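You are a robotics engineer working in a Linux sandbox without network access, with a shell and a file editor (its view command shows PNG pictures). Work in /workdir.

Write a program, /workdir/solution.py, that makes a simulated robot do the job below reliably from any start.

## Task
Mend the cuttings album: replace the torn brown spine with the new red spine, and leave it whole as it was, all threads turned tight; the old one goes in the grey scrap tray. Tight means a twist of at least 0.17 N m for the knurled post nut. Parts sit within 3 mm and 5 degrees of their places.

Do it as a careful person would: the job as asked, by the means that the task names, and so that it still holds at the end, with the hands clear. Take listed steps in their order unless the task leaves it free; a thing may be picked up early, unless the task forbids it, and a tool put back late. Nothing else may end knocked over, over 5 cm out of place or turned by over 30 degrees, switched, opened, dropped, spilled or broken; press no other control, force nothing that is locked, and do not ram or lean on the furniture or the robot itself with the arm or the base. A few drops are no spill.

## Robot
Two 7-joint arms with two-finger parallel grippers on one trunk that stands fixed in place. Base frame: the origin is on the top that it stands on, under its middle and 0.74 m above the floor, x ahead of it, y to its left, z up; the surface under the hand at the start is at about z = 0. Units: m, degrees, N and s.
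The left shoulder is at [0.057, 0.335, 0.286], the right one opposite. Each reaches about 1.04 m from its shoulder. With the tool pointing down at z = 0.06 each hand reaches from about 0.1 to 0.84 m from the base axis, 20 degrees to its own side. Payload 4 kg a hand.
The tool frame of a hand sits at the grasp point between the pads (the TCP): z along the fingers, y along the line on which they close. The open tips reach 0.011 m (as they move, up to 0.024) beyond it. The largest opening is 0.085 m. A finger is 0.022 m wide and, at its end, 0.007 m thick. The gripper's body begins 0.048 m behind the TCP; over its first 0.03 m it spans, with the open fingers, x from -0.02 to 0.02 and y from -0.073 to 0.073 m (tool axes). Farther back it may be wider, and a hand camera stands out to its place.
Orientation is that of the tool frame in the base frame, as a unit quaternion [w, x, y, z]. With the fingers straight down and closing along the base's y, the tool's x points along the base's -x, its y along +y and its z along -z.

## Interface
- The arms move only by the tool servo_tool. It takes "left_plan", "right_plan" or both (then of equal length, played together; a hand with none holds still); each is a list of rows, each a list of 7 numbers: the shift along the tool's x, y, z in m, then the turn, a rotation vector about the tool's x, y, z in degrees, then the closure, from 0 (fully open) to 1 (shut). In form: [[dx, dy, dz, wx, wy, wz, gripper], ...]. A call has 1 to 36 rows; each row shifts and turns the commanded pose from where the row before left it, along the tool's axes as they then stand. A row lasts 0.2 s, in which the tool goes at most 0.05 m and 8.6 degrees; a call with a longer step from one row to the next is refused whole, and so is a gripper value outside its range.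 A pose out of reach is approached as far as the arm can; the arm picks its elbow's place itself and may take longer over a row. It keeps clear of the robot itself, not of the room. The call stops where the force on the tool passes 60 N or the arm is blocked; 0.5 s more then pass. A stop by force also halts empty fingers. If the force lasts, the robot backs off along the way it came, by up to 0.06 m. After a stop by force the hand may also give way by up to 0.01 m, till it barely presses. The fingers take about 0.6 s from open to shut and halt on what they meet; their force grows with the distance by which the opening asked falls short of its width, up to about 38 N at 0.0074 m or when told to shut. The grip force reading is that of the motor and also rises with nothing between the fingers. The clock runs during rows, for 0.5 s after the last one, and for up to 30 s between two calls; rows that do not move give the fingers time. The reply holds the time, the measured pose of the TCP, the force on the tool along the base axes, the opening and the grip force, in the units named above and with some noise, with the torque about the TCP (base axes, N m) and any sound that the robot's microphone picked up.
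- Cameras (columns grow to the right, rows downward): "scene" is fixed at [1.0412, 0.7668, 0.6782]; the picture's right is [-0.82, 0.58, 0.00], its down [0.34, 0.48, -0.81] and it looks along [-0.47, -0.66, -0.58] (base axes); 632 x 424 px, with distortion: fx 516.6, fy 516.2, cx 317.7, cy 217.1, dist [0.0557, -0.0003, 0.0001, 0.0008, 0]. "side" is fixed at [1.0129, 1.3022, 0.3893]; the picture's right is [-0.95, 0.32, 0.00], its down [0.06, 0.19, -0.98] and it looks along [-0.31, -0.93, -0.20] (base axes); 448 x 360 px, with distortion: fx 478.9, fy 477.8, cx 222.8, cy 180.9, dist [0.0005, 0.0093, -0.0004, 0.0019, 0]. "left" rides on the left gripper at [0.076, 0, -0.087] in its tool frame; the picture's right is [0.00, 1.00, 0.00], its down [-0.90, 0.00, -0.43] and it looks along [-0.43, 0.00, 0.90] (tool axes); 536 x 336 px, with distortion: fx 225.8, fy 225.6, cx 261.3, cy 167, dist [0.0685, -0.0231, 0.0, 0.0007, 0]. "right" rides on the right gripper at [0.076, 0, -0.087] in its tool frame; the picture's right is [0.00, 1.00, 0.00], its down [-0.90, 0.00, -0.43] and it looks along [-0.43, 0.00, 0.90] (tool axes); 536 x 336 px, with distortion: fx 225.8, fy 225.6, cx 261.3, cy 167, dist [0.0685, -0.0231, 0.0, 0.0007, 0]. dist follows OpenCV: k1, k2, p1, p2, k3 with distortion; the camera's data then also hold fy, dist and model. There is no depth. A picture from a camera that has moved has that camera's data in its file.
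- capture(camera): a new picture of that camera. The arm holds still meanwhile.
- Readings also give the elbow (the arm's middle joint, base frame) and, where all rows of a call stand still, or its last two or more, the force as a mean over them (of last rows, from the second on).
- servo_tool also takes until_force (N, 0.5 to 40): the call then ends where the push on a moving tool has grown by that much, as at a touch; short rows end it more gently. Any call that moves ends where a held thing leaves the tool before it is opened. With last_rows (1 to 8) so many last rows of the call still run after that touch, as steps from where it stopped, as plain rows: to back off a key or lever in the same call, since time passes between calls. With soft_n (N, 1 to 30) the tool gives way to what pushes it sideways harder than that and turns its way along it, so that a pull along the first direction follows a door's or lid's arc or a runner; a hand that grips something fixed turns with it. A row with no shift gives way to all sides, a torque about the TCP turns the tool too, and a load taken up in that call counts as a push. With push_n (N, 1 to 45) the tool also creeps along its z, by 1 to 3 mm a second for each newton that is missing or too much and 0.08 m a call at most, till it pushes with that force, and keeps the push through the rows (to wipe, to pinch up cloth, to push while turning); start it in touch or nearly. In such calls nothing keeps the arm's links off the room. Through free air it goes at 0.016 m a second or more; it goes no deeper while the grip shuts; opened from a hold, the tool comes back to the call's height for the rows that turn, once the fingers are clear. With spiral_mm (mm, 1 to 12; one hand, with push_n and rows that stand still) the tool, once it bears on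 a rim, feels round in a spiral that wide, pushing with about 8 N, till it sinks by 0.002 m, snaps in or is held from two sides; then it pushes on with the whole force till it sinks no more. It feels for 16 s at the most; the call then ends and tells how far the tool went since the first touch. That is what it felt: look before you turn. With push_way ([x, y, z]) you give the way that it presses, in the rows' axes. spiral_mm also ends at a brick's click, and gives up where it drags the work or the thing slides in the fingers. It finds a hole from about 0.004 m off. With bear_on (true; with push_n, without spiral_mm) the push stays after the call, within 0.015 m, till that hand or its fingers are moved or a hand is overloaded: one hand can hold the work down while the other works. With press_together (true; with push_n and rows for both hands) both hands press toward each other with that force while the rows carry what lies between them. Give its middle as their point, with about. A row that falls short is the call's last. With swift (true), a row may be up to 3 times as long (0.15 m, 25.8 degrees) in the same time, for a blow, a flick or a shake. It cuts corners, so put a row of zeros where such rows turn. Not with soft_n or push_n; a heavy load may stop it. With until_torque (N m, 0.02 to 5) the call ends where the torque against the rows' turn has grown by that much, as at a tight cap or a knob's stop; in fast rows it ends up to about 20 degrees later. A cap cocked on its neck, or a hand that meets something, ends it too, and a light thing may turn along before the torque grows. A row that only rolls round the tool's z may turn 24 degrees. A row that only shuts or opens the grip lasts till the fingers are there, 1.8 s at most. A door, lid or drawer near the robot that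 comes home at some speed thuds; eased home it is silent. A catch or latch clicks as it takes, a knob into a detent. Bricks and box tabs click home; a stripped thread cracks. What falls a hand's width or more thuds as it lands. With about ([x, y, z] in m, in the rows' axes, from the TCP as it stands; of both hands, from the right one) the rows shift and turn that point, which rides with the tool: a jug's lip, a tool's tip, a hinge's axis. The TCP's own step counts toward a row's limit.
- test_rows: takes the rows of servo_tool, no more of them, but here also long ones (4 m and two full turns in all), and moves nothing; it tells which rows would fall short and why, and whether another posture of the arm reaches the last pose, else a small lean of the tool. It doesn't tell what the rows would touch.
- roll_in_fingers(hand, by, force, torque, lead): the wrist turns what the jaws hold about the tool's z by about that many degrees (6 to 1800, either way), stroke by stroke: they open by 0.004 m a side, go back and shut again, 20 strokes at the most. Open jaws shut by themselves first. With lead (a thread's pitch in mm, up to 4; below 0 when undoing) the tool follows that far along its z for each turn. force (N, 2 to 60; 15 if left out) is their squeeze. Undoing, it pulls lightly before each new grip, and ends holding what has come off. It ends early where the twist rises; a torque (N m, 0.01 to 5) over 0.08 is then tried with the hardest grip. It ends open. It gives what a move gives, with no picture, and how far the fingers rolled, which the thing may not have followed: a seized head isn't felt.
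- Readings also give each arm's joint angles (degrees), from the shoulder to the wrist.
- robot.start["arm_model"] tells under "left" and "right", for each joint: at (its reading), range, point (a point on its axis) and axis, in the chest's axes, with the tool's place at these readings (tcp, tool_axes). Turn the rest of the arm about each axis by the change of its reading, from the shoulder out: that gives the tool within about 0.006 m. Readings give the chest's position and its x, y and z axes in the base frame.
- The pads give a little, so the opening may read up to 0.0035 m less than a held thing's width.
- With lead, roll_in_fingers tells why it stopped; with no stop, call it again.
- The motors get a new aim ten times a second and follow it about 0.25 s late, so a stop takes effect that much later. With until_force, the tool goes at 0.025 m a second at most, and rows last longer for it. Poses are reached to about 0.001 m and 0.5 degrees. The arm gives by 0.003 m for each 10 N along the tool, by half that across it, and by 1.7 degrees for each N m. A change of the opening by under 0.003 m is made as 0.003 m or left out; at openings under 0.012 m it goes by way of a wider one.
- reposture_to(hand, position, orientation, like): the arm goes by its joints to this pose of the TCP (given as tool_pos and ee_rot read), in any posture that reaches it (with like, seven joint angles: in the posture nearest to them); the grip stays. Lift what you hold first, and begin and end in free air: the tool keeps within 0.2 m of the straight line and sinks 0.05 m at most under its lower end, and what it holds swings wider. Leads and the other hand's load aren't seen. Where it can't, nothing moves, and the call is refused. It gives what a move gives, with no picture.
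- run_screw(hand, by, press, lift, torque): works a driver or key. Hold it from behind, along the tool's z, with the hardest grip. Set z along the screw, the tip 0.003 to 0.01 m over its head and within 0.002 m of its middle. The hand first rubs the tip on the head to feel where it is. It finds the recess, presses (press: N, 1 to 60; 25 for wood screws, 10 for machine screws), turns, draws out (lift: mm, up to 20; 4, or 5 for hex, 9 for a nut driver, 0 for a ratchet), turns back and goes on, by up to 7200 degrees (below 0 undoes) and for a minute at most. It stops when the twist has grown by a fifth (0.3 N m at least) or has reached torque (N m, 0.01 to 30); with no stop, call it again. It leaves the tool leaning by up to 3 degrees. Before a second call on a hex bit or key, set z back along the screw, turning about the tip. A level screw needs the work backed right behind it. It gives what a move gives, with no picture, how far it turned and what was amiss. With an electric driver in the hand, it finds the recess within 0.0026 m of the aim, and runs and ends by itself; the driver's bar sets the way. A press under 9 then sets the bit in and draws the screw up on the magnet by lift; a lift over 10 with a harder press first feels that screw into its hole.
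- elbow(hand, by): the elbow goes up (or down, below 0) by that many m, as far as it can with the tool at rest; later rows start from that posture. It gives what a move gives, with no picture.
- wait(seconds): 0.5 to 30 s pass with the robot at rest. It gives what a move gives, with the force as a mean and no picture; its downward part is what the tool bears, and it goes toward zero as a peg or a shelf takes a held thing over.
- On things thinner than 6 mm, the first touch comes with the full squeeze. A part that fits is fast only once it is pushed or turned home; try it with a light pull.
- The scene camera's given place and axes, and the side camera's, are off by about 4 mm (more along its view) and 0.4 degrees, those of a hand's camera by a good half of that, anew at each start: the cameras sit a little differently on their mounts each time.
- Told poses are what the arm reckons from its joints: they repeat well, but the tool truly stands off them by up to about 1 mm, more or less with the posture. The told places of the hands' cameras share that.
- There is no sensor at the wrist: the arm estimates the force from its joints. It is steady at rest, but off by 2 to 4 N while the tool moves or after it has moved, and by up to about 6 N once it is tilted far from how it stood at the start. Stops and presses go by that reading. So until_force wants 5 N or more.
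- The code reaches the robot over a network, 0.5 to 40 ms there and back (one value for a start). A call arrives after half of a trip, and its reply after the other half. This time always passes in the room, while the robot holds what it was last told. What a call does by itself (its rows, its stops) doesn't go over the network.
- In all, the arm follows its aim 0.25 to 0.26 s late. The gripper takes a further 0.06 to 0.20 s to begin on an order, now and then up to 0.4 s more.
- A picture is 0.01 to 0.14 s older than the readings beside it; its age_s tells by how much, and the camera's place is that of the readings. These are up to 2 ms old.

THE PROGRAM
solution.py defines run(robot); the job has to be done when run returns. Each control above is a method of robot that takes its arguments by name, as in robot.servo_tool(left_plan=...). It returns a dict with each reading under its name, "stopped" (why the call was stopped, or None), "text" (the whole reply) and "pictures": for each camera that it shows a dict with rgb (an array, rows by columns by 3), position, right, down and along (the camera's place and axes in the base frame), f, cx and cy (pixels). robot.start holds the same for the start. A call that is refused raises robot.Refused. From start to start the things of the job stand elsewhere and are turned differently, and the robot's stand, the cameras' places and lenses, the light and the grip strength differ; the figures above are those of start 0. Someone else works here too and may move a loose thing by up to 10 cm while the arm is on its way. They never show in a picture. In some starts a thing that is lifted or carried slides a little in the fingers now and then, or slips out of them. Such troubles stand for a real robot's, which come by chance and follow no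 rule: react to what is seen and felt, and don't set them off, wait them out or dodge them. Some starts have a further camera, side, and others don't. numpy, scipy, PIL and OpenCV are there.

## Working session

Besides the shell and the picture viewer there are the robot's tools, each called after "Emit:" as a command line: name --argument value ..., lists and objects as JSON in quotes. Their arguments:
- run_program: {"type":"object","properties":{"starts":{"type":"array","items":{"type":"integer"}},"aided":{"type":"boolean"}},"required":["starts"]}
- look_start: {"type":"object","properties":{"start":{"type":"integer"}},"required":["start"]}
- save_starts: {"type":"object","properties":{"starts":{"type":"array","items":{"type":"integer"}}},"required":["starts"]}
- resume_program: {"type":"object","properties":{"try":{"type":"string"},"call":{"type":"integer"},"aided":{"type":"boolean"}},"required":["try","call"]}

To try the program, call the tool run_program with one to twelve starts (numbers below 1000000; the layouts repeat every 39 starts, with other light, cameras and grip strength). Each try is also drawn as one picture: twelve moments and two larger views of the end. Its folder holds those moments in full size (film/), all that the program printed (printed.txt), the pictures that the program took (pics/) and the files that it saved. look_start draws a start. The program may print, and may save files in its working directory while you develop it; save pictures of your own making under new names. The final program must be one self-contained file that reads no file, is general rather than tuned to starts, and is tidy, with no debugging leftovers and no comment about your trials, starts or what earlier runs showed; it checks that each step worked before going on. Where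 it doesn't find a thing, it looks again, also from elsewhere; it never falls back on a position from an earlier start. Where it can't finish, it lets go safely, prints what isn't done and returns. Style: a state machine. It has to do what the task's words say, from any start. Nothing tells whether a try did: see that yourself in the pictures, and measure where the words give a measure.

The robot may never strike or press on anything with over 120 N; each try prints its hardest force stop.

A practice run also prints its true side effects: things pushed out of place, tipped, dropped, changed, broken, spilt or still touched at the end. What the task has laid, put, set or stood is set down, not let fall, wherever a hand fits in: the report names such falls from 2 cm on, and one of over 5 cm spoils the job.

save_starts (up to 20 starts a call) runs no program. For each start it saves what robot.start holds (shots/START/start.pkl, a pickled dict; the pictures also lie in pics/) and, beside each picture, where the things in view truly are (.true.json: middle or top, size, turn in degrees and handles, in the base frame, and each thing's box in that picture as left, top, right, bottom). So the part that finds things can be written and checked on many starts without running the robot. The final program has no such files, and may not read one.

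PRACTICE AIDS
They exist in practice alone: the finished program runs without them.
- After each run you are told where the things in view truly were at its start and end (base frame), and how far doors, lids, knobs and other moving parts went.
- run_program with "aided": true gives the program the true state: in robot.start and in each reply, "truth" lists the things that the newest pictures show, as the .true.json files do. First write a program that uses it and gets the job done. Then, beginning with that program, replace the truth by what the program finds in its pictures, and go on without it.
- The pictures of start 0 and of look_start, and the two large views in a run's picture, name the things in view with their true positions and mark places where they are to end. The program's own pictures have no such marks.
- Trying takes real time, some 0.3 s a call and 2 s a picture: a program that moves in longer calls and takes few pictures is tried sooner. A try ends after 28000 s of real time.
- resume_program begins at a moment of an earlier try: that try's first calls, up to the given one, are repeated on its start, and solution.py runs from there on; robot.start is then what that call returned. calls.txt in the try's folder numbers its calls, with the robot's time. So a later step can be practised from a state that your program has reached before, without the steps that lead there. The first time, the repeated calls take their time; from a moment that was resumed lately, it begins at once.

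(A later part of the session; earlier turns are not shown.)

```bash
cd /workdir && wc -l src/*.py && cat src/a_geom.py src/b_arm.py src/c_view.py src/d_shape.py
```

```text
   82 src/a_geom.py
  241 src/b_arm.py
  103 src/c_view.py
  134 src/d_shape.py
  159 src/e_fit.py
  283 src/f_things.py
  369 src/g_hands.py
  182 src/h_job.py
 1553 total
"""Mend the cuttings album: swap the torn brown spine for the new red one."""
import collections
import contextlib
import enum
import itertools
import typing

import cv2
import numpy as np
from scipy.spatial.transform import Rotation

X, Y, Z = np.eye(3)


# ---------------------------------------------------------------- geometry

def turn(vector):
    """Rotation matrix of a rotation vector in degrees."""
    return cv2.Rodrigues(np.radians(np.asarray(vector, float)))[0]


def turn_of(matrix):
    """Rotation vector, in degrees, of a rotation matrix."""
    return Rotation.from_matrix(matrix).as_rotvec(degrees=True)


def frame(position=(0, 0, 0), rotation=np.eye(3)):
    pose = np.eye(4)
    pose[:3, :3], pose[:3, 3] = rotation, position
    return pose


def shift(x=0.0, y=0.0, z=0.0):
    return frame((x, y, z))


def spin(axis, degrees):
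    return frame(rotation=turn(axis * degrees))


def inverse(pose):
    return frame(-pose[:3, :3].T @ pose[:3, 3], pose[:3, :3].T)


def apply(pose, points):
    return np.asarray(points, float) @ pose[:3, :3].T + pose[:3, 3]


def heading(pose):
    return np.degrees(np.arctan2(pose[1, 0], pose[0, 0]))


def tilt(pose):
    return np.degrees(np.arccos(np.clip(pose[2, 2], -1, 1)))


def wrap(degrees):
    return (degrees + 180.0) % 360.0 - 180.0


def gap(a, b):
    """Distance in m and angle in degrees between two poses."""
    return np.linalg.norm(a[:3, 3] - b[:3, 3]), np.linalg.norm(turn_of(a[:3, :3].T @ b[:3, :3]))


def at_height(pose, z):
    return shift(z=z - pose[2, 3]) @ pose


def swivelled(pose, degrees):
    """The pose turned on the spot about the vertical."""
    return frame(pose[:3, 3], turn(degrees * Z) @ pose[:3, :3])


def unit(vector):
    return vector / np.linalg.norm(vector, axis=-1, keepdims=True)


class Trouble(Exception):
    """A step did not go as planned."""


# ---------------------------------------------------------------- arms

FULL_OPENING = 0.085
FINGERS_DOWN = frame(rotation=np.diag([-1.0, 1.0, -1.0]))
WRIST = np.array([0, 0, -0.3095])
HAND = np.array([(0, 0, 0), (0.076, 0, -0.087), WRIST])  # the TCP, the camera and the wrist
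STRAIGHT, LONGEST, SHORTEST = 0.76, 0.724, 0.27  # from shoulder to wrist: stretched out, and the workable range
HIGH = 0.33  # tool height that clears everything on the table
TIPPING = 0.23  # tool height at which a held spine can be swung end over end
IDLE = {"left": (0.36, 0.50, HIGH), "right": (0.30, -0.28, HIGH)}  # a wall stands close on the right


def tip_reach(opening):
    """How far the finger tips stand beyond the TCP at this opening."""
    return float(np.interp(opening, [0, .015, .025, .033, .044, .055, .07, .085],
                           [.0243, .0245, .0241, .0234, .0222, .0203, .0165, .0111]))


def plumb(tool):
    """The tool's pose with the fingers straight down."""
    return shift(*tool[:3, 3]) @ spin(Z, heading(tool) + 180) @ FINGERS_DOWN


def path_between(a, b, step, yaw=None):
    """Poses on the straight way from a to b, turning by yaw about the vertical, or the short way round."""
    yaw = wrap(heading(b) - heading(a)) if yaw is None else yaw
    bend = turn_of(a[:3, :3].T @ turn(-yaw * Z) @ b[:3, :3])
    way = b[:3, 3] - a[:3, 3]
    count = int(max(np.linalg.norm(way) / step, (abs(yaw) + np.linalg.norm(bend)) / 7.5)) + 1
    return [frame(a[:3, 3] + way * t, turn(yaw * t * Z) @ a[:3, :3] @ turn(bend * t))
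            for t in np.arange(1, count + 1) / count]


class Arm:
    """One arm with its camera, moved by absolute poses of its tool."""

    def __init__(self, cell, side):
        self.cell, self.side = cell, side
        start = cell.readings
        chest = frame(start["chest position"], np.array(start["chest axes"]).T)
        model = start["arm_model"][side]
        joints = apply(chest, model["point"])
        self.base_sense = np.sign(model["axis"][0][2])
        self.wrist_sense = np.sign(np.dot(model["axis"][6], model["tool_axes"][2]))
        self.shoulder = np.r_[joints[0, :2], joints[1, 2]]
        self.other_base = self.shoulder[:2] * [1, -1]
        self.other_hand = next(place for name, place in IDLE.items() if name != side)
        view = View(start["pictures"][side])
        self.lever, self.wood = (view.told[:3, 3] - self.pose[:3, 3]) @ view.told[:3, :3], view.wood
        self.mount, self.asked, self.load, self.dead_ends = np.eye(4), FULL_OPENING, None, []

    def reading(self, name):
        return self.cell.readings[f"{self.side}_{name}"]

    @property
    def pose(self):
        w, x, y, z = self.reading("ee_rot")
        return frame(self.reading("tool_pos"), Rotation.from_quat([x, y, z, w]).as_matrix())

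    @property
    def opening(self):
        return self.reading("grip_width")

    @property
    def holding(self):
        return self.load is not None and self.opening > max(self.load.hold.width - 0.006, self.load.hold.width / 2)

    @property
    def pressing(self):
        """Whether the tool bears on something; the force reads less truly the more the tool leans."""
        return self.reading("contact_force")[2] > 4.5 + tilt(self.pose @ FINGERS_DOWN) / 15

    def look(self):
        view = View(self.cell.picture(self.side), self.mount, self.wood)
        view.told[:3, 3] = self.pose[:3, 3] + view.told[:3, :3] @ self.lever
        return view.hide(self.pose, finger_hulls(self.opening))

    def azimuth(self, pose):
        x, y, _ = apply(pose, WRIST) - self.shoulder
        return np.degrees(np.arctan2(y, x))

    def twist(self, pose):
        """The angle of the last joint with the tool at this pose and the elbow up."""
        return wrap(self.azimuth(pose) - heading(pose))

    def upright(self, position, twist):
        pose = shift(*position) @ FINGERS_DOWN
        return pose @ spin(Z, twist - self.twist(pose))

    def nearer(self, pose):
        """The pose, drawn in towards the shoulder as far as is needed to reach it."""
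        way = apply(pose, WRIST) - self.shoulder
        return shift(*way[:2] * min(0.0, np.sqrt(LONGEST ** 2 - way[2] ** 2) / np.hypot(*way[:2]) - 1)) @ pose

    def strain(self, pose):
        """How awkward a pose is: nothing where it is easy, tens where it is out of reach."""
        hand, twist = apply(pose, HAND), abs(self.twist(pose))
        way = hand[2] - self.shoulder
        stretch, inward = np.linalg.norm(way), -pose[:2, 2] @ unit(way[:2])
        dip = np.arccos(min(1.0, stretch / STRAIGHT)) - np.arcsin(way[2] / stretch)  # of the forearm
        bend = np.degrees(np.arccos(np.r_[unit(way[:2]) * np.cos(dip), -np.sin(dip)] @ pose[:3, 2]))  # of the wrist
        excess = [40 * (stretch - 0.70), 2000 * (stretch - LONGEST), 40 * (0.32 - stretch), 2000 * (SHORTEST - stretch),
                  (twist - 120) / 20, twist - 155, bend + 25 * inward - 104, (20 - bend) / 3,
                  *200 * (0.19 - np.linalg.norm(np.minimum(hand, (np.inf, np.inf, HIGH)) - self.other_hand, axis=1)),
                  *60 * (0.17 - np.linalg.norm(hand[:, :2] - self.other_base, axis=1)),
                  *60 * (0.12 - np.linalg.norm(hand[:, :2], axis=1)),
                  *(8 - 70 * np.abs(hand - dead_end).max() for dead_end in self.dead_ends)]
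        return np.maximum(excess, 0).sum()

    def play(self, poses, **options):
        """Run through poses. Only a guarded move may end early; returns whether it did."""
        for first in range(0, len(poses), 33):
            leg, rows = [self.pose, *path_between(self.pose, poses[first], 0.045), *poses[first + 1:first + 33]], []
            for a, b in zip(leg, leg[1:]):
                change = inverse(a) @ b
                rows.append([*change[:3, 3], *turn_of(change[:3, :3]), 1 - self.asked / FULL_OPENING])
            stopped = self.cell.call("servo_tool", **{f"{self.side}_plan": np.round(rows, 6).tolist()}, **options)["stopped"]
            if self.load and not self.holding:
                raise Trouble(f"the {self.load.name} slipped out of the fingers")
            if stopped and options:
                return True
            if stopped or np.any(np.greater(gap(self.pose, leg[-1]), (0.02, 10))):
                self.dead_ends.append(apply(leg[-1], HAND))
                raise Trouble(f"the {self.side} arm did not get through: {stopped or 'it fell short'}")
        return False

    def move(self, goal, step=0.04, **options):
        return self.play(path_between(self.pose, goal, step), **options)

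    def settle(self, goal):
        """Move to a pose and correct until the readings agree with it."""
        for _ in range(4):
            distance, angle = gap(self.pose, goal)
            if distance < 0.0003 and angle < 0.12:
                return
            self.move(goal, 0.02)
        if gap(self.pose, goal)[0] > 0.003:
            raise Trouble(f"the {self.side} arm does not reach")

    def feel(self, goal, force=6.0):
        """Move gently until something resists; returns how far above the goal the tool stands."""
        self.move(goal, 0.002, until_force=force)
        return self.pose[2, 3] - goal[2, 3]

    @property
    def wound(self):
        """The present twist, counted on beyond half a turn."""
        joint = self.wrist_sense * self.reading("joint angles")[6]
        return joint + wrap(self.twist(self.pose) - joint)

    def raise_elbow(self):
        """Turning the tool swings the elbow out to the side; bring it back over the arm's line."""
        line = unit(apply(self.pose, WRIST) - self.shoulder)
        side, elbow = unit(np.cross(Z, line)), self.reading("elbow") - self.shoulder
        if abs(elbow @ side) > max(0.04, 0.3 * elbow @ np.cross(line, side)) and abs(self.wound) < 165:
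            self.cell.call("elbow", hand=self.side, by=0.3)

    def swing(self, goal):
        """Move through free air, turning the way round that the wrist allows."""
        distance, angle = gap(self.pose, goal)
        if distance > 0.001 or angle > 0.5:
            yaw = wrap(self.azimuth(goal) - self.azimuth(self.pose)) + self.wound - self.twist(goal)
            poses = [self.nearer(pose) for pose in path_between(self.pose, goal, 0.035, yaw)]
            for leg in np.array_split(poses, int(abs(yaw) / 42) + 1):
                self.play(leg)
                self.raise_elbow()

    def travel(self, goal, level=0.0):
        """Up, across and down; a steeply leaning tool goes across upright and higher."""
        steep = max(tilt(pose @ FINGERS_DOWN) for pose in (self.pose, goal)) > 38 and gap(self.pose, goal)[1] > 20
        level = max(level, self.pose[2, 3], goal[2, 3], steep * TIPPING)
        first, last = (self.nearer(at_height(pose, level)) for pose in (self.pose, goal))
        if level > self.pose[2, 3] + 0.002:
            self.move(first)
        if steep:
            self.swing(self.nearer(plumb(first)))
            self.cross(self.nearer(plumb(last)))
        self.cross(last)
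        self.swing(goal)

    def cross(self, last):
        """Go across at one height, round the other arm's base and with most of the turn left to the end."""
        first = self.pose
        if abs(self.wound) > 150:
            first = swivelled(first, self.wound - np.clip(self.wound, -140, 140))
            self.swing(first)
        start, way = first[:2, 3], last[:2, 3] - first[:2, 3]
        if np.linalg.norm(way) > 0.15:
            via = start + np.clip((self.other_base - start) @ way / (way @ way), 0.3, 0.7) * way - self.other_base
            detour = max(1.0, 0.19 / np.linalg.norm(via))
            if detour > 1 or abs(wrap(heading(last) - heading(first))) > 30 or self.strain(last) > 1 or self.strain(first) > 1:
                via = shift(*self.other_base + via * detour - start) @ first
                self.swing(swivelled(via, self.azimuth(via) - self.azimuth(first)))
        self.swing(last)

    def grip(self, opening):
        if abs(opening - self.asked) > 0.001:
            self.asked = np.clip(opening, 0, FULL_OPENING)
            self.play([self.pose])

    def roll(self, degrees, **options):
        """Turn what is between the fingers; returns how far they rolled and why they stopped."""
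        reply = self.cell.call("roll_in_fingers", hand=self.side, by=degrees, **options)
        self.asked = self.opening
        return reply["fingers rolled"], reply["stopped"] or ""

    def untangle(self):
        """An arm with its shoulder or its wrist bent backwards soon runs out of turn; put it the usual way round."""
        shoulder, *_, forearm, wrist, _ = self.reading("joint angles")
        if abs(wrap(self.base_sense * shoulder - self.azimuth(self.pose))) < 65 and wrist > 0 and abs(forearm) < 100:
            return
        with contextlib.suppress(Trouble):
            self.move(at_height(self.pose, HIGH))
        goal = self.upright(self.pose[:3, 3], np.clip(self.wound, -120, 120))
        joints = [self.base_sense * self.azimuth(goal), 20, 0, 90, 0, 70, self.wrist_sense * self.twist(goal)]
        self.cell.call("reposture_to", hand=self.side, position=goal[:3, 3].tolist(), like=np.round(joints).tolist(),
                       orientation=np.roll(Rotation.from_matrix(goal[:3, :3]).as_quat(), 1).tolist())

    def park(self):
        self.travel(self.upright(IDLE[self.side], np.clip(self.wound, -120, 120)))


class Cell:
    """The robot with its latest readings."""

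    def __init__(self, robot):
        self.robot, self.readings = robot, dict(robot.start)
        self.arms = [Arm(self, side) for side in ("left", "right")]

    def call(self, name, **arguments):
        try:
            reply = getattr(self.robot, name)(**arguments)
        except self.robot.Refused as refusal:
            raise Trouble(f"{name} was refused: {refusal}") from refusal
        self.readings.update({key: value for key, value in reply.items() if key.startswith(("left_", "right_", "clock"))})
        return reply

    def picture(self, camera):
        return self.call("capture", camera=camera)["pictures"][camera]


# ---------------------------------------------------------------- pictures

def ramp(value, zero, one):
    return np.clip((value - zero) / (one - zero), 0, 1)


def tones(rgb):
    """Each pixel's warmth, yellowness and brightness, on logarithmic scales."""
    red, green, blue = np.moveaxis(np.log(cv2.GaussianBlur(rgb, (0, 0), 0.7) + 8), -1, 0)
    return np.array([red - green, green - blue, green])


def wood_tone(rgb):
    """The tones of the table's wood, in a picture that shows plenty of it."""
    warm, yellow, level = all_tones = tones(rgb)
    wood = (warm > 0.06) & (warm < 0.4) & (yellow > 0.1) & (yellow < 0.65) & (level > 4.3) & (rgb[..., 0] < 250)
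    if wood.mean() < 0.03:
        return np.array([0.2, 0.33, 5.0])
    wood &= np.abs(warm - np.percentile(warm[wood], 70)) < 0.07  # paper in warm light is less warm than this
    wood &= level >= np.percentile(level[wood], 40)
    return np.median(all_tones[:, wood], 1) - [0.01, 0.02, 0]


def materials(rgb, wood):
    """How well each pixel fits each material, judged against the tones of the table's wood."""
    warm, yellow, level = tones(rgb) - wood[:, None, None]
    colourless = ramp(warm, -0.03, -0.08) * ramp(warm, -0.34, -0.27)
    glare = ramp(rgb[..., 0], 244, 252)  # with red clipped, only the yellowness tells brass from paper
    maps = {
        "green": ramp(warm, -0.22, -0.32) * ramp(yellow, -0.2, -0.05),
        "pale": np.maximum(colourless * ramp(yellow, 0.2, 0.05) * ramp(level, -1.2, -0.8), glare * ramp(yellow, -0.11, -0.17)),
        "grey": np.maximum(colourless * ramp(yellow, -0.1, -0.2) * ramp(level, 0.0, -0.3), ramp(level, -1.7, -2.1)),
        "brass": np.maximum(ramp(warm - 0.33 * yellow, -0.025, -0.07) * ramp(warm, -0.14, -0.08) * ramp(yellow, -0.1, 0.0)
                            * ramp(level, -1.7, -1.3), glare * ramp(warm, -0.03, -0.08) * ramp(yellow, -0.1, -0.04)),
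        "brown": ramp(warm - 0.2 * yellow, 0.04, 0.08) * ramp(warm - yellow, 0.35, 0.2) * ramp(level, -1.9, -1.5),
        "red": ramp(warm - yellow, 0.3, 0.5) * ramp(warm, 0.1, 0.25),
    }
    maps["cover"] = np.maximum(maps["green"], ramp(level, -0.6, -0.9) * ramp(warm, 0.0, -0.08))
    maps["torn"] = np.maximum(maps["brown"], 0.5 * maps["pale"])
    return {name: value.astype(np.float32) for name, value in maps.items()}


def finger_hulls(opening):
    """Corner points of the two fingers, their links and the palm, in the tool frame."""
    half, tip = opening / 2, tip_reach(opening)
    pad = [(half, tip), (half + 0.008, tip), (half, tip - 0.04), (half + 0.012, tip - 0.04)]
    link = [(half, tip - 0.038), (half + 0.013, tip - 0.034), (half + 0.036, tip - 0.05), (0.07, -0.065),
            (min(half, 0.024), -0.065)]
    palm = list(itertools.product((0, 0.03), (-0.056, -0.065)))
    return [[(x, side * y, z) for y, z in outline for x in (-width, width)]
            for outline, width in ((pad, 0.0115), (link, 0.015), (palm, 0.02)) for side in (1, -1)]


class View:
    """One picture with its camera; mount corrects the camera's told place, and wood its colour cast."""

    def __init__(self, picture, mount=np.eye(4), wood=None):
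        self.rgb = np.asarray(picture["rgb"], np.float32)
        axes = np.c_[picture["right"], picture["down"], picture["along"]]
        self.told, self.mount = frame(picture["position"], turn(turn_of(axes))), mount
        self.focal = np.array([picture["f"], picture.get("fy", picture["f"])])
        self.centre = np.array([picture["cx"], picture["cy"]]) - 0.5
        self.dist = np.asarray(picture.get("dist", np.zeros(5)), float)
        self.size = np.array(self.rgb.shape[1::-1])
        self.hidden = np.zeros(self.rgb.shape[:2], np.uint8)
        self.wood = wood_tone(self.rgb) if wood is None else wood
        self.materials = materials(self.rgb, self.wood)

    @property
    def pose(self):
        return self.told @ self.mount

    def hide(self, pose, hulls):
        for hull in hulls:
            outline = cv2.convexHull(self.project(apply(pose, hull)).round().astype(np.int32))
            cv2.fillConvexPoly(self.hidden, outline, 1)
            cv2.polylines(self.hidden, [outline], True, 1, 5)
        return self

    def project(self, points):
        """Pixels of base-frame points; those behind the camera land far outside."""
        local = apply(inverse(self.pose), points)
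        depth = np.maximum(local[..., 2], 1e-3)
        x, y = local[..., 0] / depth, local[..., 1] / depth
        r2 = np.minimum(x * x + y * y, 2.5)
        k1, k2, p1, p2, k3 = self.dist
        scale = 1 + r2 * (k1 + r2 * (k2 + r2 * k3))
        bent = np.stack([x * scale + 2 * p1 * x * y + p2 * (r2 + 2 * x * x),
                         y * scale + 2 * p2 * x * y + p1 * (r2 + 2 * y * y)], -1)
        return np.where(local[..., 2:] > 0.005, bent * self.focal + self.centre, -1e4)

    def shows(self, pixels, border=2):
        inside = np.all((pixels >= border) & (pixels <= self.size - 1 - border), -1)
        column, row = np.moveaxis(np.clip(pixels, 0, self.size - 1).round().astype(int), -1, 0)
        return inside & (self.hidden[row, column] == 0)

    def sample(self, pixels, material=None):
        """Colours, or the fit to a material, at a two-dimensional array of pixels."""
        grid = np.clip(pixels, -10, 2000).astype(np.float32)
        return cv2.remap(self.materials[material] if material else self.rgb, grid[..., 0], grid[..., 1],
                         cv2.INTER_LINEAR, borderMode=cv2.BORDER_REPLICATE)


# ---------------------------------------------------------------- shapes

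POST_X, POST_TOP, COVER_TOP = 0.075, 0.060, 0.032


class Hold(typing.NamedTuple):
    """What the fingers take of a part that lies one way up.

    top is the middle of its top, with z upwards; height is how high the whole part then stands.
    """

    top: np.ndarray
    width: float
    depth: float
    height: float

    def span(self, roll):
        """The opening at which fingers meet the part if they stand so many degrees out of square to it."""
        return (self.width + 0.004 * np.sin(np.radians(roll))) / np.cos(np.radians(roll))

    def grasp(self, flip=0, lean=0, along=0.0, roll=0.0):
        """The tool's pose in the part's frame, the finger tips' lowest corner just short of the full depth."""
        span, depth = self.span(roll), self.depth - 0.001 - np.sin(np.radians([abs(lean), roll])) @ [0.011, 0.006]
        return (self.top @ shift(y=self.width / 2) @ spin(X, roll) @ shift(0, -span / 2, -depth) @ spin(Z, flip)
                @ shift(along) @ spin(Y, lean) @ shift(z=tip_reach(span)) @ FINGERS_DOWN)


class Shape:
    """Points on the edges of a thing, and the boxes that it fills, in its own frame.

    x runs along the spine and y towards the album's fore-edge. The origin of a part is on its top face
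    between the holes; that of the album and the tray is on the table. blur is how many pixels an edge may be off.
    """

    def __init__(self, material, length, width, middle=0.0, thickness=0.0, height=None, blur=1):
        self.material, self.length, self.width, self.middle = material, length, width, middle
        self.thickness, self.height, self.blur = thickness, height or thickness, blur
        self.centre = np.array([0, middle, -self.height / 2])
        self.holds = [Hold(shift(y=middle), width, thickness, self.height)]
        self.points, self.tangents, self.outward = (np.zeros((0, 3)) for _ in range(3))
        self.faces, self.inside, self.kinds, self.boxes = np.zeros((0, 2, 3)), np.zeros(0, "U8"), np.zeros(0, "U8"), []

    def add(self, points, tangents, outward, faces=(0, 0), material=None, kind="side"):
        """Edge points. With two faces an edge counts on the outline only, without them wherever it shows."""
        def each(value):
            return np.broadcast_to(value, np.shape(points))
        self.points = np.r_[self.points, points]
        self.tangents = np.r_[self.tangents, each(tangents)]
        self.outward = np.r_[self.outward, each(outward)]
        self.faces = np.r_[self.faces, np.stack([each(face) for face in faces], 1)]
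        self.inside = np.r_[self.inside, [material or self.material] * len(points)]
        self.kinds = np.r_[self.kinds, [kind] * len(points)]
        return self

    def line(self, a, b, outward, spacing=0.003, **options):
        a, b = np.array(a, float), np.array(b, float)
        count = int(np.ceil(np.linalg.norm(b - a) / spacing))
        return self.add(a + np.outer((np.arange(count) + 0.5) / count, b - a), unit(b - a), outward, **options)

    def prism(self, section, length):
        """The outline of a (y, z) section, given counter-clockwise, drawn out along x."""
        section = np.c_[np.zeros(len(section)), section]
        for before, corner, after in zip(np.roll(section, 1, 0), section, np.roll(section, -1, 0)):
            first, second = unit(np.cross(corner - before, X)), unit(np.cross(after - corner, X))
            if np.cross(first, second)[0] > 0:
                self.line(corner - X * length / 2, corner + X * length / 2, first + second, faces=(first, second))
            for end in (X, -X):
                self.line(corner + end * length / 2, after + end * length / 2, second + end, 0.002,
                          faces=(second, end), kind="across")
        return self

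    def slab(self, length, y, z):
        self.boxes.append(((-length / 2, y[0], z[0]), (length / 2, y[1], z[1])))
        return self.prism([(y[0], z[0]), (y[1], z[0]), (y[1], z[1]), (y[0], z[1])], length)

    def ring(self, centre, radius, count, face=None):
        """The rim of a face, or without one the rim of a hole."""
        angles = np.linspace(0, 2 * np.pi, count, endpoint=False)
        radial = np.c_[np.cos(angles), np.sin(angles), np.zeros(count)]
        points, tangents = centre + radius * radial, np.cross(Z, radial)
        if face is None:
            return self.add(points, tangents, -radial, kind="hole")
        return self.add(points, tangents, radial + face, faces=(radial, face))

    def post_holes(self):
        for x, z in itertools.product((POST_X, -POST_X), (0, -self.thickness)):
            self.ring(np.array([x, 0, z]), 0.0036, 20)
        return self

    def patch(self, x, y, z, material):
        for end, sign in zip((0, 1), (-1, 1)):
            self.line((x[0], y[end], z), (x[1], y[end], z), sign * Y, 0.002, material=material)
            self.line((x[end], y[0], z), (x[end], y[1], z), sign * X, 0.002, material=material, kind="across")
        return self


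def flat_part(material, length, width, thickness):
    shape = Shape(material, length, width, 0, thickness).slab(length, (-width / 2, width / 2), (-thickness, 0))
    shape.holds += [Hold(shift(0, side * width / 2, -thickness / 2) @ spin(X, -90 * side), thickness, width / 2, width)
                    for side in (1, -1)]  # on an edge
    return shape.post_holes()


def spine_part(material):
    shape = Shape(material, 0.24, 0.044, -0.002, 0.008, 0.034).post_holes()
    shape.prism([(-0.024, -0.034), (-0.020, -0.034), (-0.020, -0.008), (0.020, -0.008), (0.020, 0), (-0.024, 0)], 0.24)
    shape.boxes = [((-0.12, -0.024, -0.008), (0.12, 0.020, 0)), ((-0.12, -0.024, -0.034), (0.12, -0.020, 0))]
    shape.holds += [Hold(shift(0, -0.022, -0.034) @ spin(X, 180), 0.004, 0.024, 0.034),  # on its back
                    Hold(shift(0, 0.020, -0.004) @ spin(X, -90), 0.008, 0.024, 0.044),  # on its wall
                    Hold(shift(0, -0.024, -0.017) @ spin(X, 90), 0.034, 0.012, 0.044)]  # with its wall on top
    if material == "red":
        for x, side in itertools.product((0.053, -0.053), (1, -1)):
            shape.line((x + side * 0.0013, -0.021, 0), (x + side * 0.0013, 0.017, 0), -side * X, 0.002, kind="across")
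    return shape


def album_block():
    """Two boards with the leaves between them, and the label."""
    shape = Shape("cover", 0.24, 0.13, 0.086).patch((-0.0503, 0.0503), (0.0607, 0.1112), COVER_TOP, "pale")
    for board in ((0.001, 0.003), (0.029, 0.0312)):
        shape.slab(0.2397, (-0.019, 0.1508), board)
    shape.boxes.append(((-0.118, -0.019, 0), (0.118, 0.149, 0.03)))
    return shape


ALBUM = album_block()
TRAY = Shape("grey", 0.29, 0.095, blur=3).slab(0.287, (-0.046, 0.046), (0.003, 0.03))
NUT = Shape("brass", 0.025, 0.025, 0, 0.01).ring(-0.0013 * Z, 0.0121, 48, Z).ring(-0.0092 * Z, 0.0121, 48, -Z)
NUT.ring(0, 0.0034, 20).boxes.append(((-0.011, -0.011, -0.01), (0.011, 0.011, 0)))
BAR = flat_part("brass", 0.21, 0.018, 0.008)
STRIP = flat_part("pale", 0.22, 0.026, 0.006)
BROWN_SPINE, RED_SPINE = spine_part("torn"), spine_part("red")
```

```bash
cd /workdir && cat src/e_fit.py src/f_things.py
```

```text
# ---------------------------------------------------------------- measuring

def behind(points, eye, shape, pose):
    """Which points the boxes of a shape hide from the eye."""
    start, ends = apply(inverse(pose), eye), apply(inverse(pose), points)
    hidden = np.zeros(len(points), bool)
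    for low, high in shape.boxes:
        cuts = (np.array([low, high])[:, None] + [[[2e-4]], [[-2e-4]]] - start) / (ends - start + 1e-12)
        enter, leave = cuts.min(0).max(1), cuts.max(0).min(1)
        hidden |= (enter < leave) & (enter < 1) & (leave > 0)
    return hidden


class Trace:
    """The edges of a shape that a view should show, and how strongly it shows one beside each."""

    def __init__(self, view, shape, pose, reach, others=()):
        eye, rotation = view.pose[:3, 3], pose[:3, :3]
        points = apply(pose, shape.points)
        facing = np.einsum("nfk,nk->nf", shape.faces @ rotation.T, eye - points)
        keep = (facing.prod(1) <= 0) & view.shows(view.project(points), 4)
        for other, where in [(shape, pose), *others]:
            keep[keep] = ~behind(points[keep], eye, other, where)
        self.points, self.kinds = points[keep], shape.kinds[keep]
        self.pixels = view.project(self.points)
        slopes = np.stack([view.project(self.points + 1e-4 * axis) - self.pixels for axis in np.eye(3)], -1) / 1e-4
        along, out = (np.einsum("nik,nk->ni", slopes, way[keep] @ rotation.T) for way in (shape.tangents, shape.outward))
        self.normals = unit(along[:, ::-1] * [1, -1] + 1e-9)
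        self.normals *= np.where((self.normals * out).sum(1) < 0, -1, 1)[:, None]
        self.gradient = np.einsum("ni,nik->nk", self.normals, slopes)
        self.offsets = np.arange(-2 * reach, 2 * reach + 1) / 2
        self.strength = self.profile(view, shape.inside[keep]) if keep.any() else np.zeros((0, len(self.offsets)))

    def profile(self, view, inside):
        steps = np.arange(2 * self.offsets[0] - 4, 2 * self.offsets[-1] + 5) / 2
        grid = self.pixels[:, None] + steps[:, None] * self.normals[:, None]
        aside = (self.normals[:, ::-1] * [1, -1])[:, None]
        colour = sum(view.sample(grid + side * aside) for side in (-1, 0, 1)) / 3
        inner, outer = colour[:, 2:-6], colour[:, 6:-2]
        self.contrast = np.linalg.norm(outer - inner, axis=-1)
        fit = np.zeros(grid.shape[:2])
        for material in set(inside):
            fit[inside == material] = view.sample(grid[inside == material], material)
        relative = self.contrast / (0.5 * np.linalg.norm(outer + inner, axis=-1) + 60)
        gate = (0.1 + 0.9 * fit[:, :-8]) * (1 - 0.5 * fit[:, 8:]) * view.shows(grid[:, 4:-4])
        return np.tanh(relative / 0.2) * gate

    def nearest(self):
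        """Offset in pixels and strength of the likeliest edge beside each point."""
        left, middle, right = self.contrast[:, :-2], self.contrast[:, 1:-1], self.contrast[:, 2:]
        score = self.strength[:, 1:-1] * (middle >= left) * (middle > right)
        best = np.argmax(score * np.exp(-(self.offsets[1:-1] / self.offsets[-1]) ** 2), 1)
        left, middle, right, score = (value[np.arange(len(best)), best] for value in (left, middle, right, score))
        fraction = 0.25 * (right - left) / np.maximum(2 * middle - left - right, 1e-6)
        return self.offsets[best + 1] + np.clip(fraction, -0.25, 0.25), score


def support(views, shape, pose, others=()):
    """The share of the shape's edges that the views bear out; sides, cross edges and holes count alike."""
    traces = [Trace(view, shape, pose, shape.blur, others) for view in views]
    found = np.concatenate([ramp(trace.strength[:, 1:-1].max(1), 0.1, 0.4) for trace in traces])
    kinds = np.concatenate([trace.kinds for trace in traces])
    groups = [found[kinds == kind] for kind in set(shape.kinds)]
    weights = [min(1.0, len(group) / 15) for group in groups]
    return sum(weight * group.mean() for weight, group in zip(weights, groups) if weight) / max(sum(weights), 1.5)


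def nudge(change):
    return frame(change[:3], turn(np.degrees(change[3:6])))


def in_radians(spread):
    return np.r_[spread[:3], np.radians(spread[3:])]


def fit_edges(views, shape, guess, spread, reaches, others=(), mount_spread=None):
    """The pose near a guess at which the shape's edges lie on those in the views.

    spread is the doubt about the guess: m along, then degrees about, the shape's axes.
    With mount_spread the views' common camera mount is corrected too.
    """
    doubt = np.r_[in_radians(spread), in_radians(mount_spread or [0] * 6)]
    state, pose, mount = np.zeros(12), guess, views[0].mount
    for reach in reaches:
        rows, misses, weights = [], [], []
        for view in views:
            trace = Trace(view, shape, pose, reach, others)
            if len(trace.points):
                blocks = []
                for body, sign in ((pose, 1), (view.pose, -1)):
                    push = sign * trace.gradient @ body[:3, :3]
                    blocks += [push, np.cross(apply(inverse(body), trace.points), push)]
                miss, weight = trace.nearest()
                rows.append(np.hstack(blocks) * doubt)
                misses.append(miss)
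                weights.append(weight)
        if not rows:
            break
        rows, misses, weights = np.vstack(rows), np.concatenate(misses), np.concatenate(weights)
        step = np.zeros(12)
        for scale in np.geomspace(reach, max(0.5, reach / 6), 6):
            weight = weights / (1 + ((misses - rows @ step) / scale) ** 2) ** 2 / max(1.0, scale) ** 2 / 2
            step = np.linalg.solve((rows.T * weight) @ rows + np.eye(12), (rows.T * weight) @ misses - state)
        state += step
        pose = guess @ nudge(state[:6] * doubt[:6])
        if mount_spread:
            for view in views:
                view.mount = mount @ nudge(state[6:] * doubt[6:])
    return pose


def measure(views, shape, guess, spread, slide=0.0, others=(), reach=12):
    """Fit a shape near a guess, trying places up to slide along its length; returns the pose and its score."""
    pose = fit_edges(views, shape, guess, spread, [reach, reach * 2 // 3, 4], others)
    if slide:
        places = [pose @ shift(x) for x in sorted(np.arange(-slide, slide + 1e-6, 0.001), key=abs)]
        pose = max(places, key=lambda place: support(views, shape, place, others))
    pose = fit_edges(views, shape, pose, spread, [4, 3, 2, 2], others)
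    return pose, support(views, shape, pose, others)


def patches(views, shape, material, height, middle, radius, count, quorum=1):
    """Level poses, best first, at which the shape's footprint stands out in its colour.

    A place counts in full only if quorum views show it.
    """
    cell = np.clip(max(shape.width / 14, radius / 150), 0.001, 0.005)
    half = int((radius + shape.length / 2) / cell) + 8
    steps = np.arange(-half, half + 1) * cell
    ground = np.stack([*np.meshgrid(middle[0] + steps, middle[1] + steps), np.full((len(steps),) * 2, height)], -1)
    evidence = np.zeros((len(steps), len(steps), 2), np.float32)
    for view in views:
        pixels = view.project(ground)
        evidence += view.shows(pixels)[..., None] * np.dstack([view.sample(pixels, material), np.ones(pixels.shape[:2])])
    evidence /= np.maximum(evidence[..., 1:], (quorum, 1))
    inner = (np.array([shape.length, shape.width]) / cell).astype(int) | 1
    outer = inner + 2 * max(3, int(min(0.4 * shape.width, 0.03) / cell))
    beyond = np.hypot(*np.meshgrid(steps, steps)) > radius
    found = []
    for yaw in np.arange(0, 180, 3.0) if shape.length > shape.width else [0.0]:
        turned = cv2.warpAffine(evidence, cv2.getRotationMatrix2D((half, half), yaw, 1), evidence.shape[:2])
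        within, whole = (cv2.boxFilter(turned, -1, tuple(size.tolist()), normalize=False) for size in (inner, outer))
        around = whole - within
        score = (within[..., 0] / np.maximum(within[..., 1], 0.8 * inner.prod())
                 - 0.7 * around[..., 0] / np.maximum(around[..., 1], 0.3 * (outer.prod() - inner.prod())))
        score[beyond] = -1
        for _ in range(count):
            row, column = np.unravel_index(score.argmax(), score.shape)
            found.append((score[row, column], shift(*middle[:2], height) @ spin(Z, yaw) @ shift(steps[column], steps[row])))
            cv2.rectangle(score, (column, row) - inner // 2, (column, row) + inner // 2, -1, -1)
    best = []
    for score, pose in sorted(found, key=lambda entry: -entry[0]):
        if score > 0.15 / quorum and len(best) < count and all(
                np.any(np.abs(apply(inverse(other), pose[:3, 3])[:2]) > np.array([shape.length, shape.width]) * 0.6)
                for other in best):
            best.append(pose)
    return best




# ---------------------------------------------------------------- things

GOOD_FIT = 0.6
WORK_RADIUS = 0.62
CROSS = ((0, 0), (1, 0), (-1, 0), (0, 1), (0, -1))
ON_A_STAND, ON_ITS_EDGES = shift(0, 0.002, 0.041) @ spin(X, 8), shift(0, 0.011, 0.018) @ spin(X, -33)
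SPINE_RESTS = [ON_A_STAND, ON_ITS_EDGES, shift(y=-0.002) @ spin(X, 180),
               shift(0, -0.017, 0.024) @ spin(X, 90), shift(0, 0.017, 0.020) @ spin(X, -90)]


class Thing:
    """Something on the table. Its pose rides with its carrier: the album, an arm, or nothing.

    rests are the ways in which it may lie, seen from the middle of its footprint;
    seat and park are its place on the posts and its place while the album is apart;
    seized is how it sat in the fingers when they last closed on it.
    """

    def __init__(self, name, shape, rests=None, colour=None, top=None, seat=None, park=None):
        self.name, self.shape, self.seat, self.park = name, shape, seat, park
        self.rests = rests or [shift(z=hold.height) @ inverse(hold.top) for hold in shape.holds]
        self.colour, self.top = colour or shape.material, top or shape.height
        self.carrier, self.local, self.seized = None, np.eye(4), None
        self.where, self.hold = "unknown", shape.holds[0]

    @property
    def pose(self):
        return self.carrier.pose @ self.local if self.carrier else self.local

    @property
    def footprint(self):
        """The level pose on the table under the thing's middle."""
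        return shift(*self.pose[:2, 3]) @ spin(Z, heading(self.pose)) @ shift(y=self.shape.middle)

    @property
    def overturned(self):
        return self.hold is not self.shape.holds[0]

    @property
    def standing(self):
        return self.where == "loose" and abs(self.pose[2, 0]) > 0.9

    @property
    def roll(self):
        """A spine that lies on its two long edges is too steep for the fingers to stand square to it."""
        slope = np.degrees(np.arcsin(np.clip(-self.pose[2, 1], -1, 1)))
        return 0.0 if self.overturned else float(np.interp(slope, [15, 35, 42, 54], [0, 20, 20, 34]))

    def grasp(self, flip, lean, along):
        return self.hold.grasp(flip, lean, along, self.roll)

    def put(self, pose, carrier=None, where=None):
        self.carrier, self.local = carrier, inverse(carrier.pose) @ pose if carrier else pose
        self.where = where or self.where
        if self.where != "hand":
            upright = pose[2, 2] > (0.47 if pose[2, 1] < 0 else 0.7)
            self.hold = self.shape.holds[0] if upright else max(self.shape.holds, key=lambda hold: (pose @ hold.top)[2, 2])

    def spread(self, along, across, up, lean, yaw):
        """The doubt about a pose, without the ways in which this thing cannot vary."""
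        if self.shape is NUT:
            return [along, across, min(up, 0.003), min(lean, 3), min(lean, 3), 0]
        if self.seat is None:
            return [along, across, 0.0005, 0, 0, yaw]
        return [along, across, up, lean, min(lean, 4), yaw]


class Eyes:
    """Keeps track of where the things are."""

    def __init__(self, cell):
        self.cell, self.arm, self.work_area = cell, None, None
        # Parts that lie on the cover shift the middle of what shows of it.
        rests = [shift(y=y - ALBUM.middle) for y in (0, 0.014, -0.014, 0.028, -0.028, 0.042)]
        self.album = Thing("album", ALBUM, rests, "green", COVER_TOP)
        self.tray = Thing("scrap tray", TRAY, [shift()], top=0.02)
        self.nuts = [Thing("post nut", NUT, seat=shift(side * POST_X, 0, 0.064), park=shift(side * 0.085, 0.096, 0.042))
                     for side in (1, -1)]
        self.bar = Thing("clamp bar", BAR, seat=shift(z=0.054), park=shift(0, 0.131, 0.040))
        self.strip = Thing("packing strip", STRIP, seat=shift(z=0.046), park=shift(0, 0.062, 0.038))
        # A spine is parked the wrong way round, its flange on the tops of the posts and its wall on the cover.
        perch = shift(0.02, 0, POST_TOP) @ spin(Z, 180) @ spin(X, 4) @ shift(0, -0.007, 0.008)
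        self.old, self.new = (Thing(f"{colour} spine", shape, SPINE_RESTS, colour, 0.028, shift(z=0.040), perch)
                              for colour, shape in (("brown", BROWN_SPINE), ("red", RED_SPINE)))
        self.parts = [*self.nuts, self.bar, self.strip, self.old, self.new]
        for part in self.parts[:-1]:
            part.carrier, part.local, part.where = self.album, part.seat, "seat"

    def use(self, arm):
        """Let one arm work, with the other out of its way."""
        if arm is not self.arm:
            next(other for other in self.cell.arms if other is not arm).park()
            self.arm = arm

    def others(self, thing):
        return [other for other in (self.album, *self.parts) if other is not thing and other.where not in ("unknown", "lost")]

    def fit(self, thing, views, guess, spread, slide=0.0, reach=12):
        others = [(other.shape, guess @ other.local if other.carrier is thing else other.pose) for other in self.others(thing)]
        return measure(views, thing.shape, guess, thing.spread(*spread), slide * (thing.shape is not NUT), others, reach)

    def best_fit(self, thing, views, guesses, *doubt, least=GOOD_FIT, enough=0.9):
        """Fit from one guess after another until one scores enough; returns the best pose, or None."""
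        twins = [other.pose for other in self.others(thing) if other.shape is thing.shape]
        best = None
        for guess in guesses:
            pose, score = self.fit(thing, views, guess, *doubt)
            if score > least and all(gap(pose, twin)[0] > 0.015 for twin in twins):
                best, least = pose, score + 0.02
                if score > enough:
                    break
        return best

    def over_album(self, pose):
        x, y, _ = apply(inverse(self.album.pose), pose[:3, 3])
        return abs(x) < 0.125 and -0.03 < y < 0.155

    def note(self, thing, pose):
        """Record a thing's measured pose, if there is one, and what lying there means."""
        if pose is None:
            return False
        if thing.seat is None:
            thing.put(at_height(pose, 0), None, "loose")
            return True
        pose = shift(z=max(0.0, -0.001 - apply(pose, thing.shape.points)[:, 2].min())) @ pose  # not into the table
        seat, is_nut = self.album.pose @ thing.seat, thing.shape is NUT
        x, y, z = apply(inverse(seat), pose[:3, 3])
        if np.hypot(x, y) < (0.004 if is_nut else 0.006) and -0.005 < z < (0.01 if is_nut else 0.004) and tilt(pose) < 25:
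            thing.put(seat, self.album, "tight" if thing.where == "tight" else "seat")
        elif self.over_album(pose) and pose[2, 3] > COVER_TOP:
            thing.put(pose, self.album, "park" if gap(self.album.pose @ thing.park, pose)[0] < 0.006 else "loose")
        else:
            ends = apply(inverse(self.tray.pose) @ pose, thing.shape.centre + np.outer([0.5, -0.5], X * thing.shape.length))
            thing.put(pose, None, "tray" if np.all(np.abs(ends) < (0.148, 0.038, 0.033)) else "loose")
        return True

    def track(self, thing, views):
        """Measure a lying thing where it is thought to be; returns whether it is there."""
        doubt = (0.003, 0.003, 0.001, 2, 1.5) if thing.where in ("loose", "tray") else (0.003, 0.003, 0.0005, 0, 1.5)
        guesses = [thing.pose @ shift(0.005 * x, 0.005 * y) for x, y in CROSS]
        slide = 0.008 * (thing.seat is not None)
        return self.note(thing, self.best_fit(thing, views, guesses, doubt, slide, 9, enough=0.8))

    def track_held(self, part, view):
        """Measure how a part sits in the fingers, where it may have slid or tipped; returns whether it shows."""
        if part.shape is NUT:  # too little of it shows to tell its height, so trust the grasp
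            guesses = [part.carrier.pose @ part.seized @ shift(z=-slid) for slid in (0, 0.003, 0.006)]
            doubt = (0.001, 0.001, 0.001, 0, 0)
        else:
            moves = [shift(), shift(z=-0.005), shift(z=0.005), *(spin(Y, pitch) for pitch in (3, -3, 7, -7, 14, -14))]
            if part is self.new and tilt(part.pose) < 10:
                moves.insert(1, shift(y=2 * part.shape.middle) @ spin(Z, 180))
            guesses = [part.pose @ move for move in moves]
            doubt = (0.004, 0.001, 0.003, 6 if part.shape.height > 0.02 else 3, 0.7)
        pose = self.best_fit(part, [view], guesses, doubt, 0.012, 9, least=0.5)
        if pose is not None:
            part.put(pose, part.carrier)
        return pose is not None

    def guesses(self, thing, views, place):
        """Poses near a place at which to try the thing: on the posts, on the table, or wholly or half on something."""
        near = thing.seat is not None and gap(place, self.album.footprint)[0] < 0.25
        if thing is self.album:
            yield thing.pose
        elif near and thing.where != "unknown":
            seat = self.album.pose @ thing.seat
            yield from (seat, at_height(seat, POST_TOP + thing.shape.thickness), self.album.pose @ thing.park)
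        floors = [(0.0, [0])] + [(height, [0]) for height in (COVER_TOP, 0.046, POST_TOP) if near]
        if thing.seat is not None and thing.shape is not NUT:
            floors += [(COVER_TOP, [0])] * (not near) + [(COVER_TOP / 2, [9, -9])]
        for floor, slopes in floors:
            for spot in patches(views, thing.shape, thing.colour, floor + thing.top, place[:2, 3], 0.16, 2):
                away = wrap(heading(place) - heading(spot))
                turns = [away] if thing.shape is NUT else [0, 180] if thing.rests is SPINE_RESTS else [180 * round(away / 180)]
                if floor <= COVER_TOP or self.over_album(spot):
                    for yaw, slope, rest in itertools.product(turns, slopes, thing.rests):
                        yield at_height(spot, floor) @ spin(Z, yaw) @ spin(Y, slope) @ rest

    def identify(self, thing, views, place):
        """Find a thing in close views of a place, however it lies; returns whether it is there."""
        pose = self.best_fit(thing, views, self.guesses(thing, views, place), (0.01, 0.008, 0.008, 12, 4), 0.024)
        return self.note(thing, pose)

    def look_over(self, place, heights=(0.20, 0.14)):
        """Pictures of a place from the arm that reaches it best, across it and then along it."""
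        def viewpoint(arm, height, yaws, drawn_back=(0,)):
            back = height * unit(np.subtract(IDLE[arm.side][:2], place[:2, 3]))
            poses = [(share, shift(*share * back) @ at_height(place, height) @ spin(Z, yaw) @ FINGERS_DOWN @ shift(x))
                     for share in drawn_back for yaw in yaws for x in (0.01, -0.03)]
            return min(poses, key=lambda entry: 4 * entry[0] + arm.strain(arm.nearer(entry[1])))[1]

        self.use(min(self.cell.arms, key=lambda arm: arm.strain(viewpoint(arm, 0.06, (0, 180))) + (arm is not self.arm)))
        views = []
        for height, yaws in zip(heights, ((90, -90), (0, 180))):
            self.arm.travel(self.arm.nearer(viewpoint(self.arm, height, yaws, (0, 0.25, 0.5, 0.75))))
            views.append(self.arm.look())
        return views

    def examine(self, thing, place):
        """Take a close look at a place; returns whether the thing is there."""
        return self.identify(thing, self.look_over(place), place)

    def overview(self):
        """Pictures from the fixed camera and from both hands as they stand."""
        return [View(self.cell.picture("scene")), *(arm.look() for arm in self.cell.arms)]

    def sightings(self, thing, views, middle, radius):
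        """Places round a point that show the thing's colour and size and are safe to go to, likeliest first."""
        stands = [np.zeros(2), *(arm.shoulder[:2] for arm in self.cell.arms)]
        spots = patches(views, thing.shape, thing.colour, thing.top, middle, radius, 6, quorum=2)
        return [at_height(spot, 0) @ spin(Z, 180 * round(wrap(heading(thing.pose) - heading(spot)) / 180)) for spot in spots
                if 0.1 < np.linalg.norm(spot[:2, 3] - stands, axis=1).min() < 0.8]

    def sight(self, thing, views, middle, radius):
        """Place a thing roughly, at its likeliest sighting."""
        spots = self.sightings(thing, views, middle, radius)
        if not spots:
            raise Trouble(f"the {thing.name} is nowhere to be seen")
        thing.put(spots[0] @ thing.rests[0])

    def find(self, thing):
        """Look for a thing where it was last seen, then all over the work area from higher up."""
        place = thing.footprint
        for _ in range(3):
            if not self.examine(thing, place):
                break
            if gap(place, thing.footprint)[0] < 0.05:
                return
            place = thing.footprint
        views = self.look_over(place, (HIGH, HIGH))
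        self.arm.park()
        spots = self.sightings(thing, views + self.overview(), self.work_area, WORK_RADIUS)
        for spot in sorted(spots, key=lambda spot: gap(spot, place)[0]):
            if self.identify(thing, self.look_over(spot, (HIGH, HIGH)), spot) and self.examine(thing, thing.footprint):
                return
        thing.where = "lost"
        raise Trouble(f"the {thing.name} is nowhere to be seen")

    def follow(self, thing, view):
        """Keep up with the album or the tray without moving a full hand; returns whether it was measured closely."""
        if self.track(thing, [view]) or self.identify(thing, [view], thing.footprint):
            return True
        self.sight(thing, self.overview(), thing.footprint[:2, 3], 0.15)
        return False

    def confirm(self, part):
        """Look at a part that was laid down; only seeing it elsewhere counts against the touch."""
        views, where = [self.arm.look()], part.where
        if part.carrier:
            self.track(self.album, views)
        if not self.track(part, views) or part.where != where:
            self.examine(part, part.footprint)
        if part.where != where:
            raise Trouble(f"the {part.name} is not where it was laid")

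    def calibrate(self, arm):
        """Measure the album, and with it how this arm's camera sits, from four sides."""
        self.use(arm)
        middle = self.album.footprint[:2, 3]
        views, sense = [], np.copysign(1, arm.wound)
        for twist, height in ((115, 0.18), (40, 0.125), (-35, 0.17), (-110, 0.12)):
            arm.travel(arm.nearer(arm.upright((*middle, height), twist * sense)))
            views.append(arm.look())
        fits = [(0.0, None, None)]
        for spot in patches(views, ALBUM, "green", COVER_TOP, middle, 0.16, 1):
            for yaw in (0, 180):
                self.album.put(at_height(spot, 0) @ spin(Z, yaw) @ self.album.rests[0])
                others = [(other.shape, other.pose) for other in self.others(self.album)]
                for view in views:
                    view.mount = np.eye(4)
                self.album.put(fit_edges(views, ALBUM, self.album.pose, [0.01, 0.01, 0, 0, 0, 3], [12, 12, 8, 4, 3, 2, 2],
                                         others, [0.003, 0.003, 0.004, 0.3, 0.3, 0.3]))
                worst = min(support([view], ALBUM, self.album.pose, others) for view in views)
                bar = self.fit(self.bar, views, self.bar.pose, (0.002, 0.002, 0.001, 0, 0.5), reach=6)[1]
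                fits.append((min(worst, bar + 0.25), self.album.pose, views[0].mount))
        score, pose, mount = max(fits, key=lambda fit: fit[0])
        if score:
            self.album.put(pose, where="loose")
        if score < GOOD_FIT:
            raise Trouble("the album does not show clearly")
        arm.mount = mount
```

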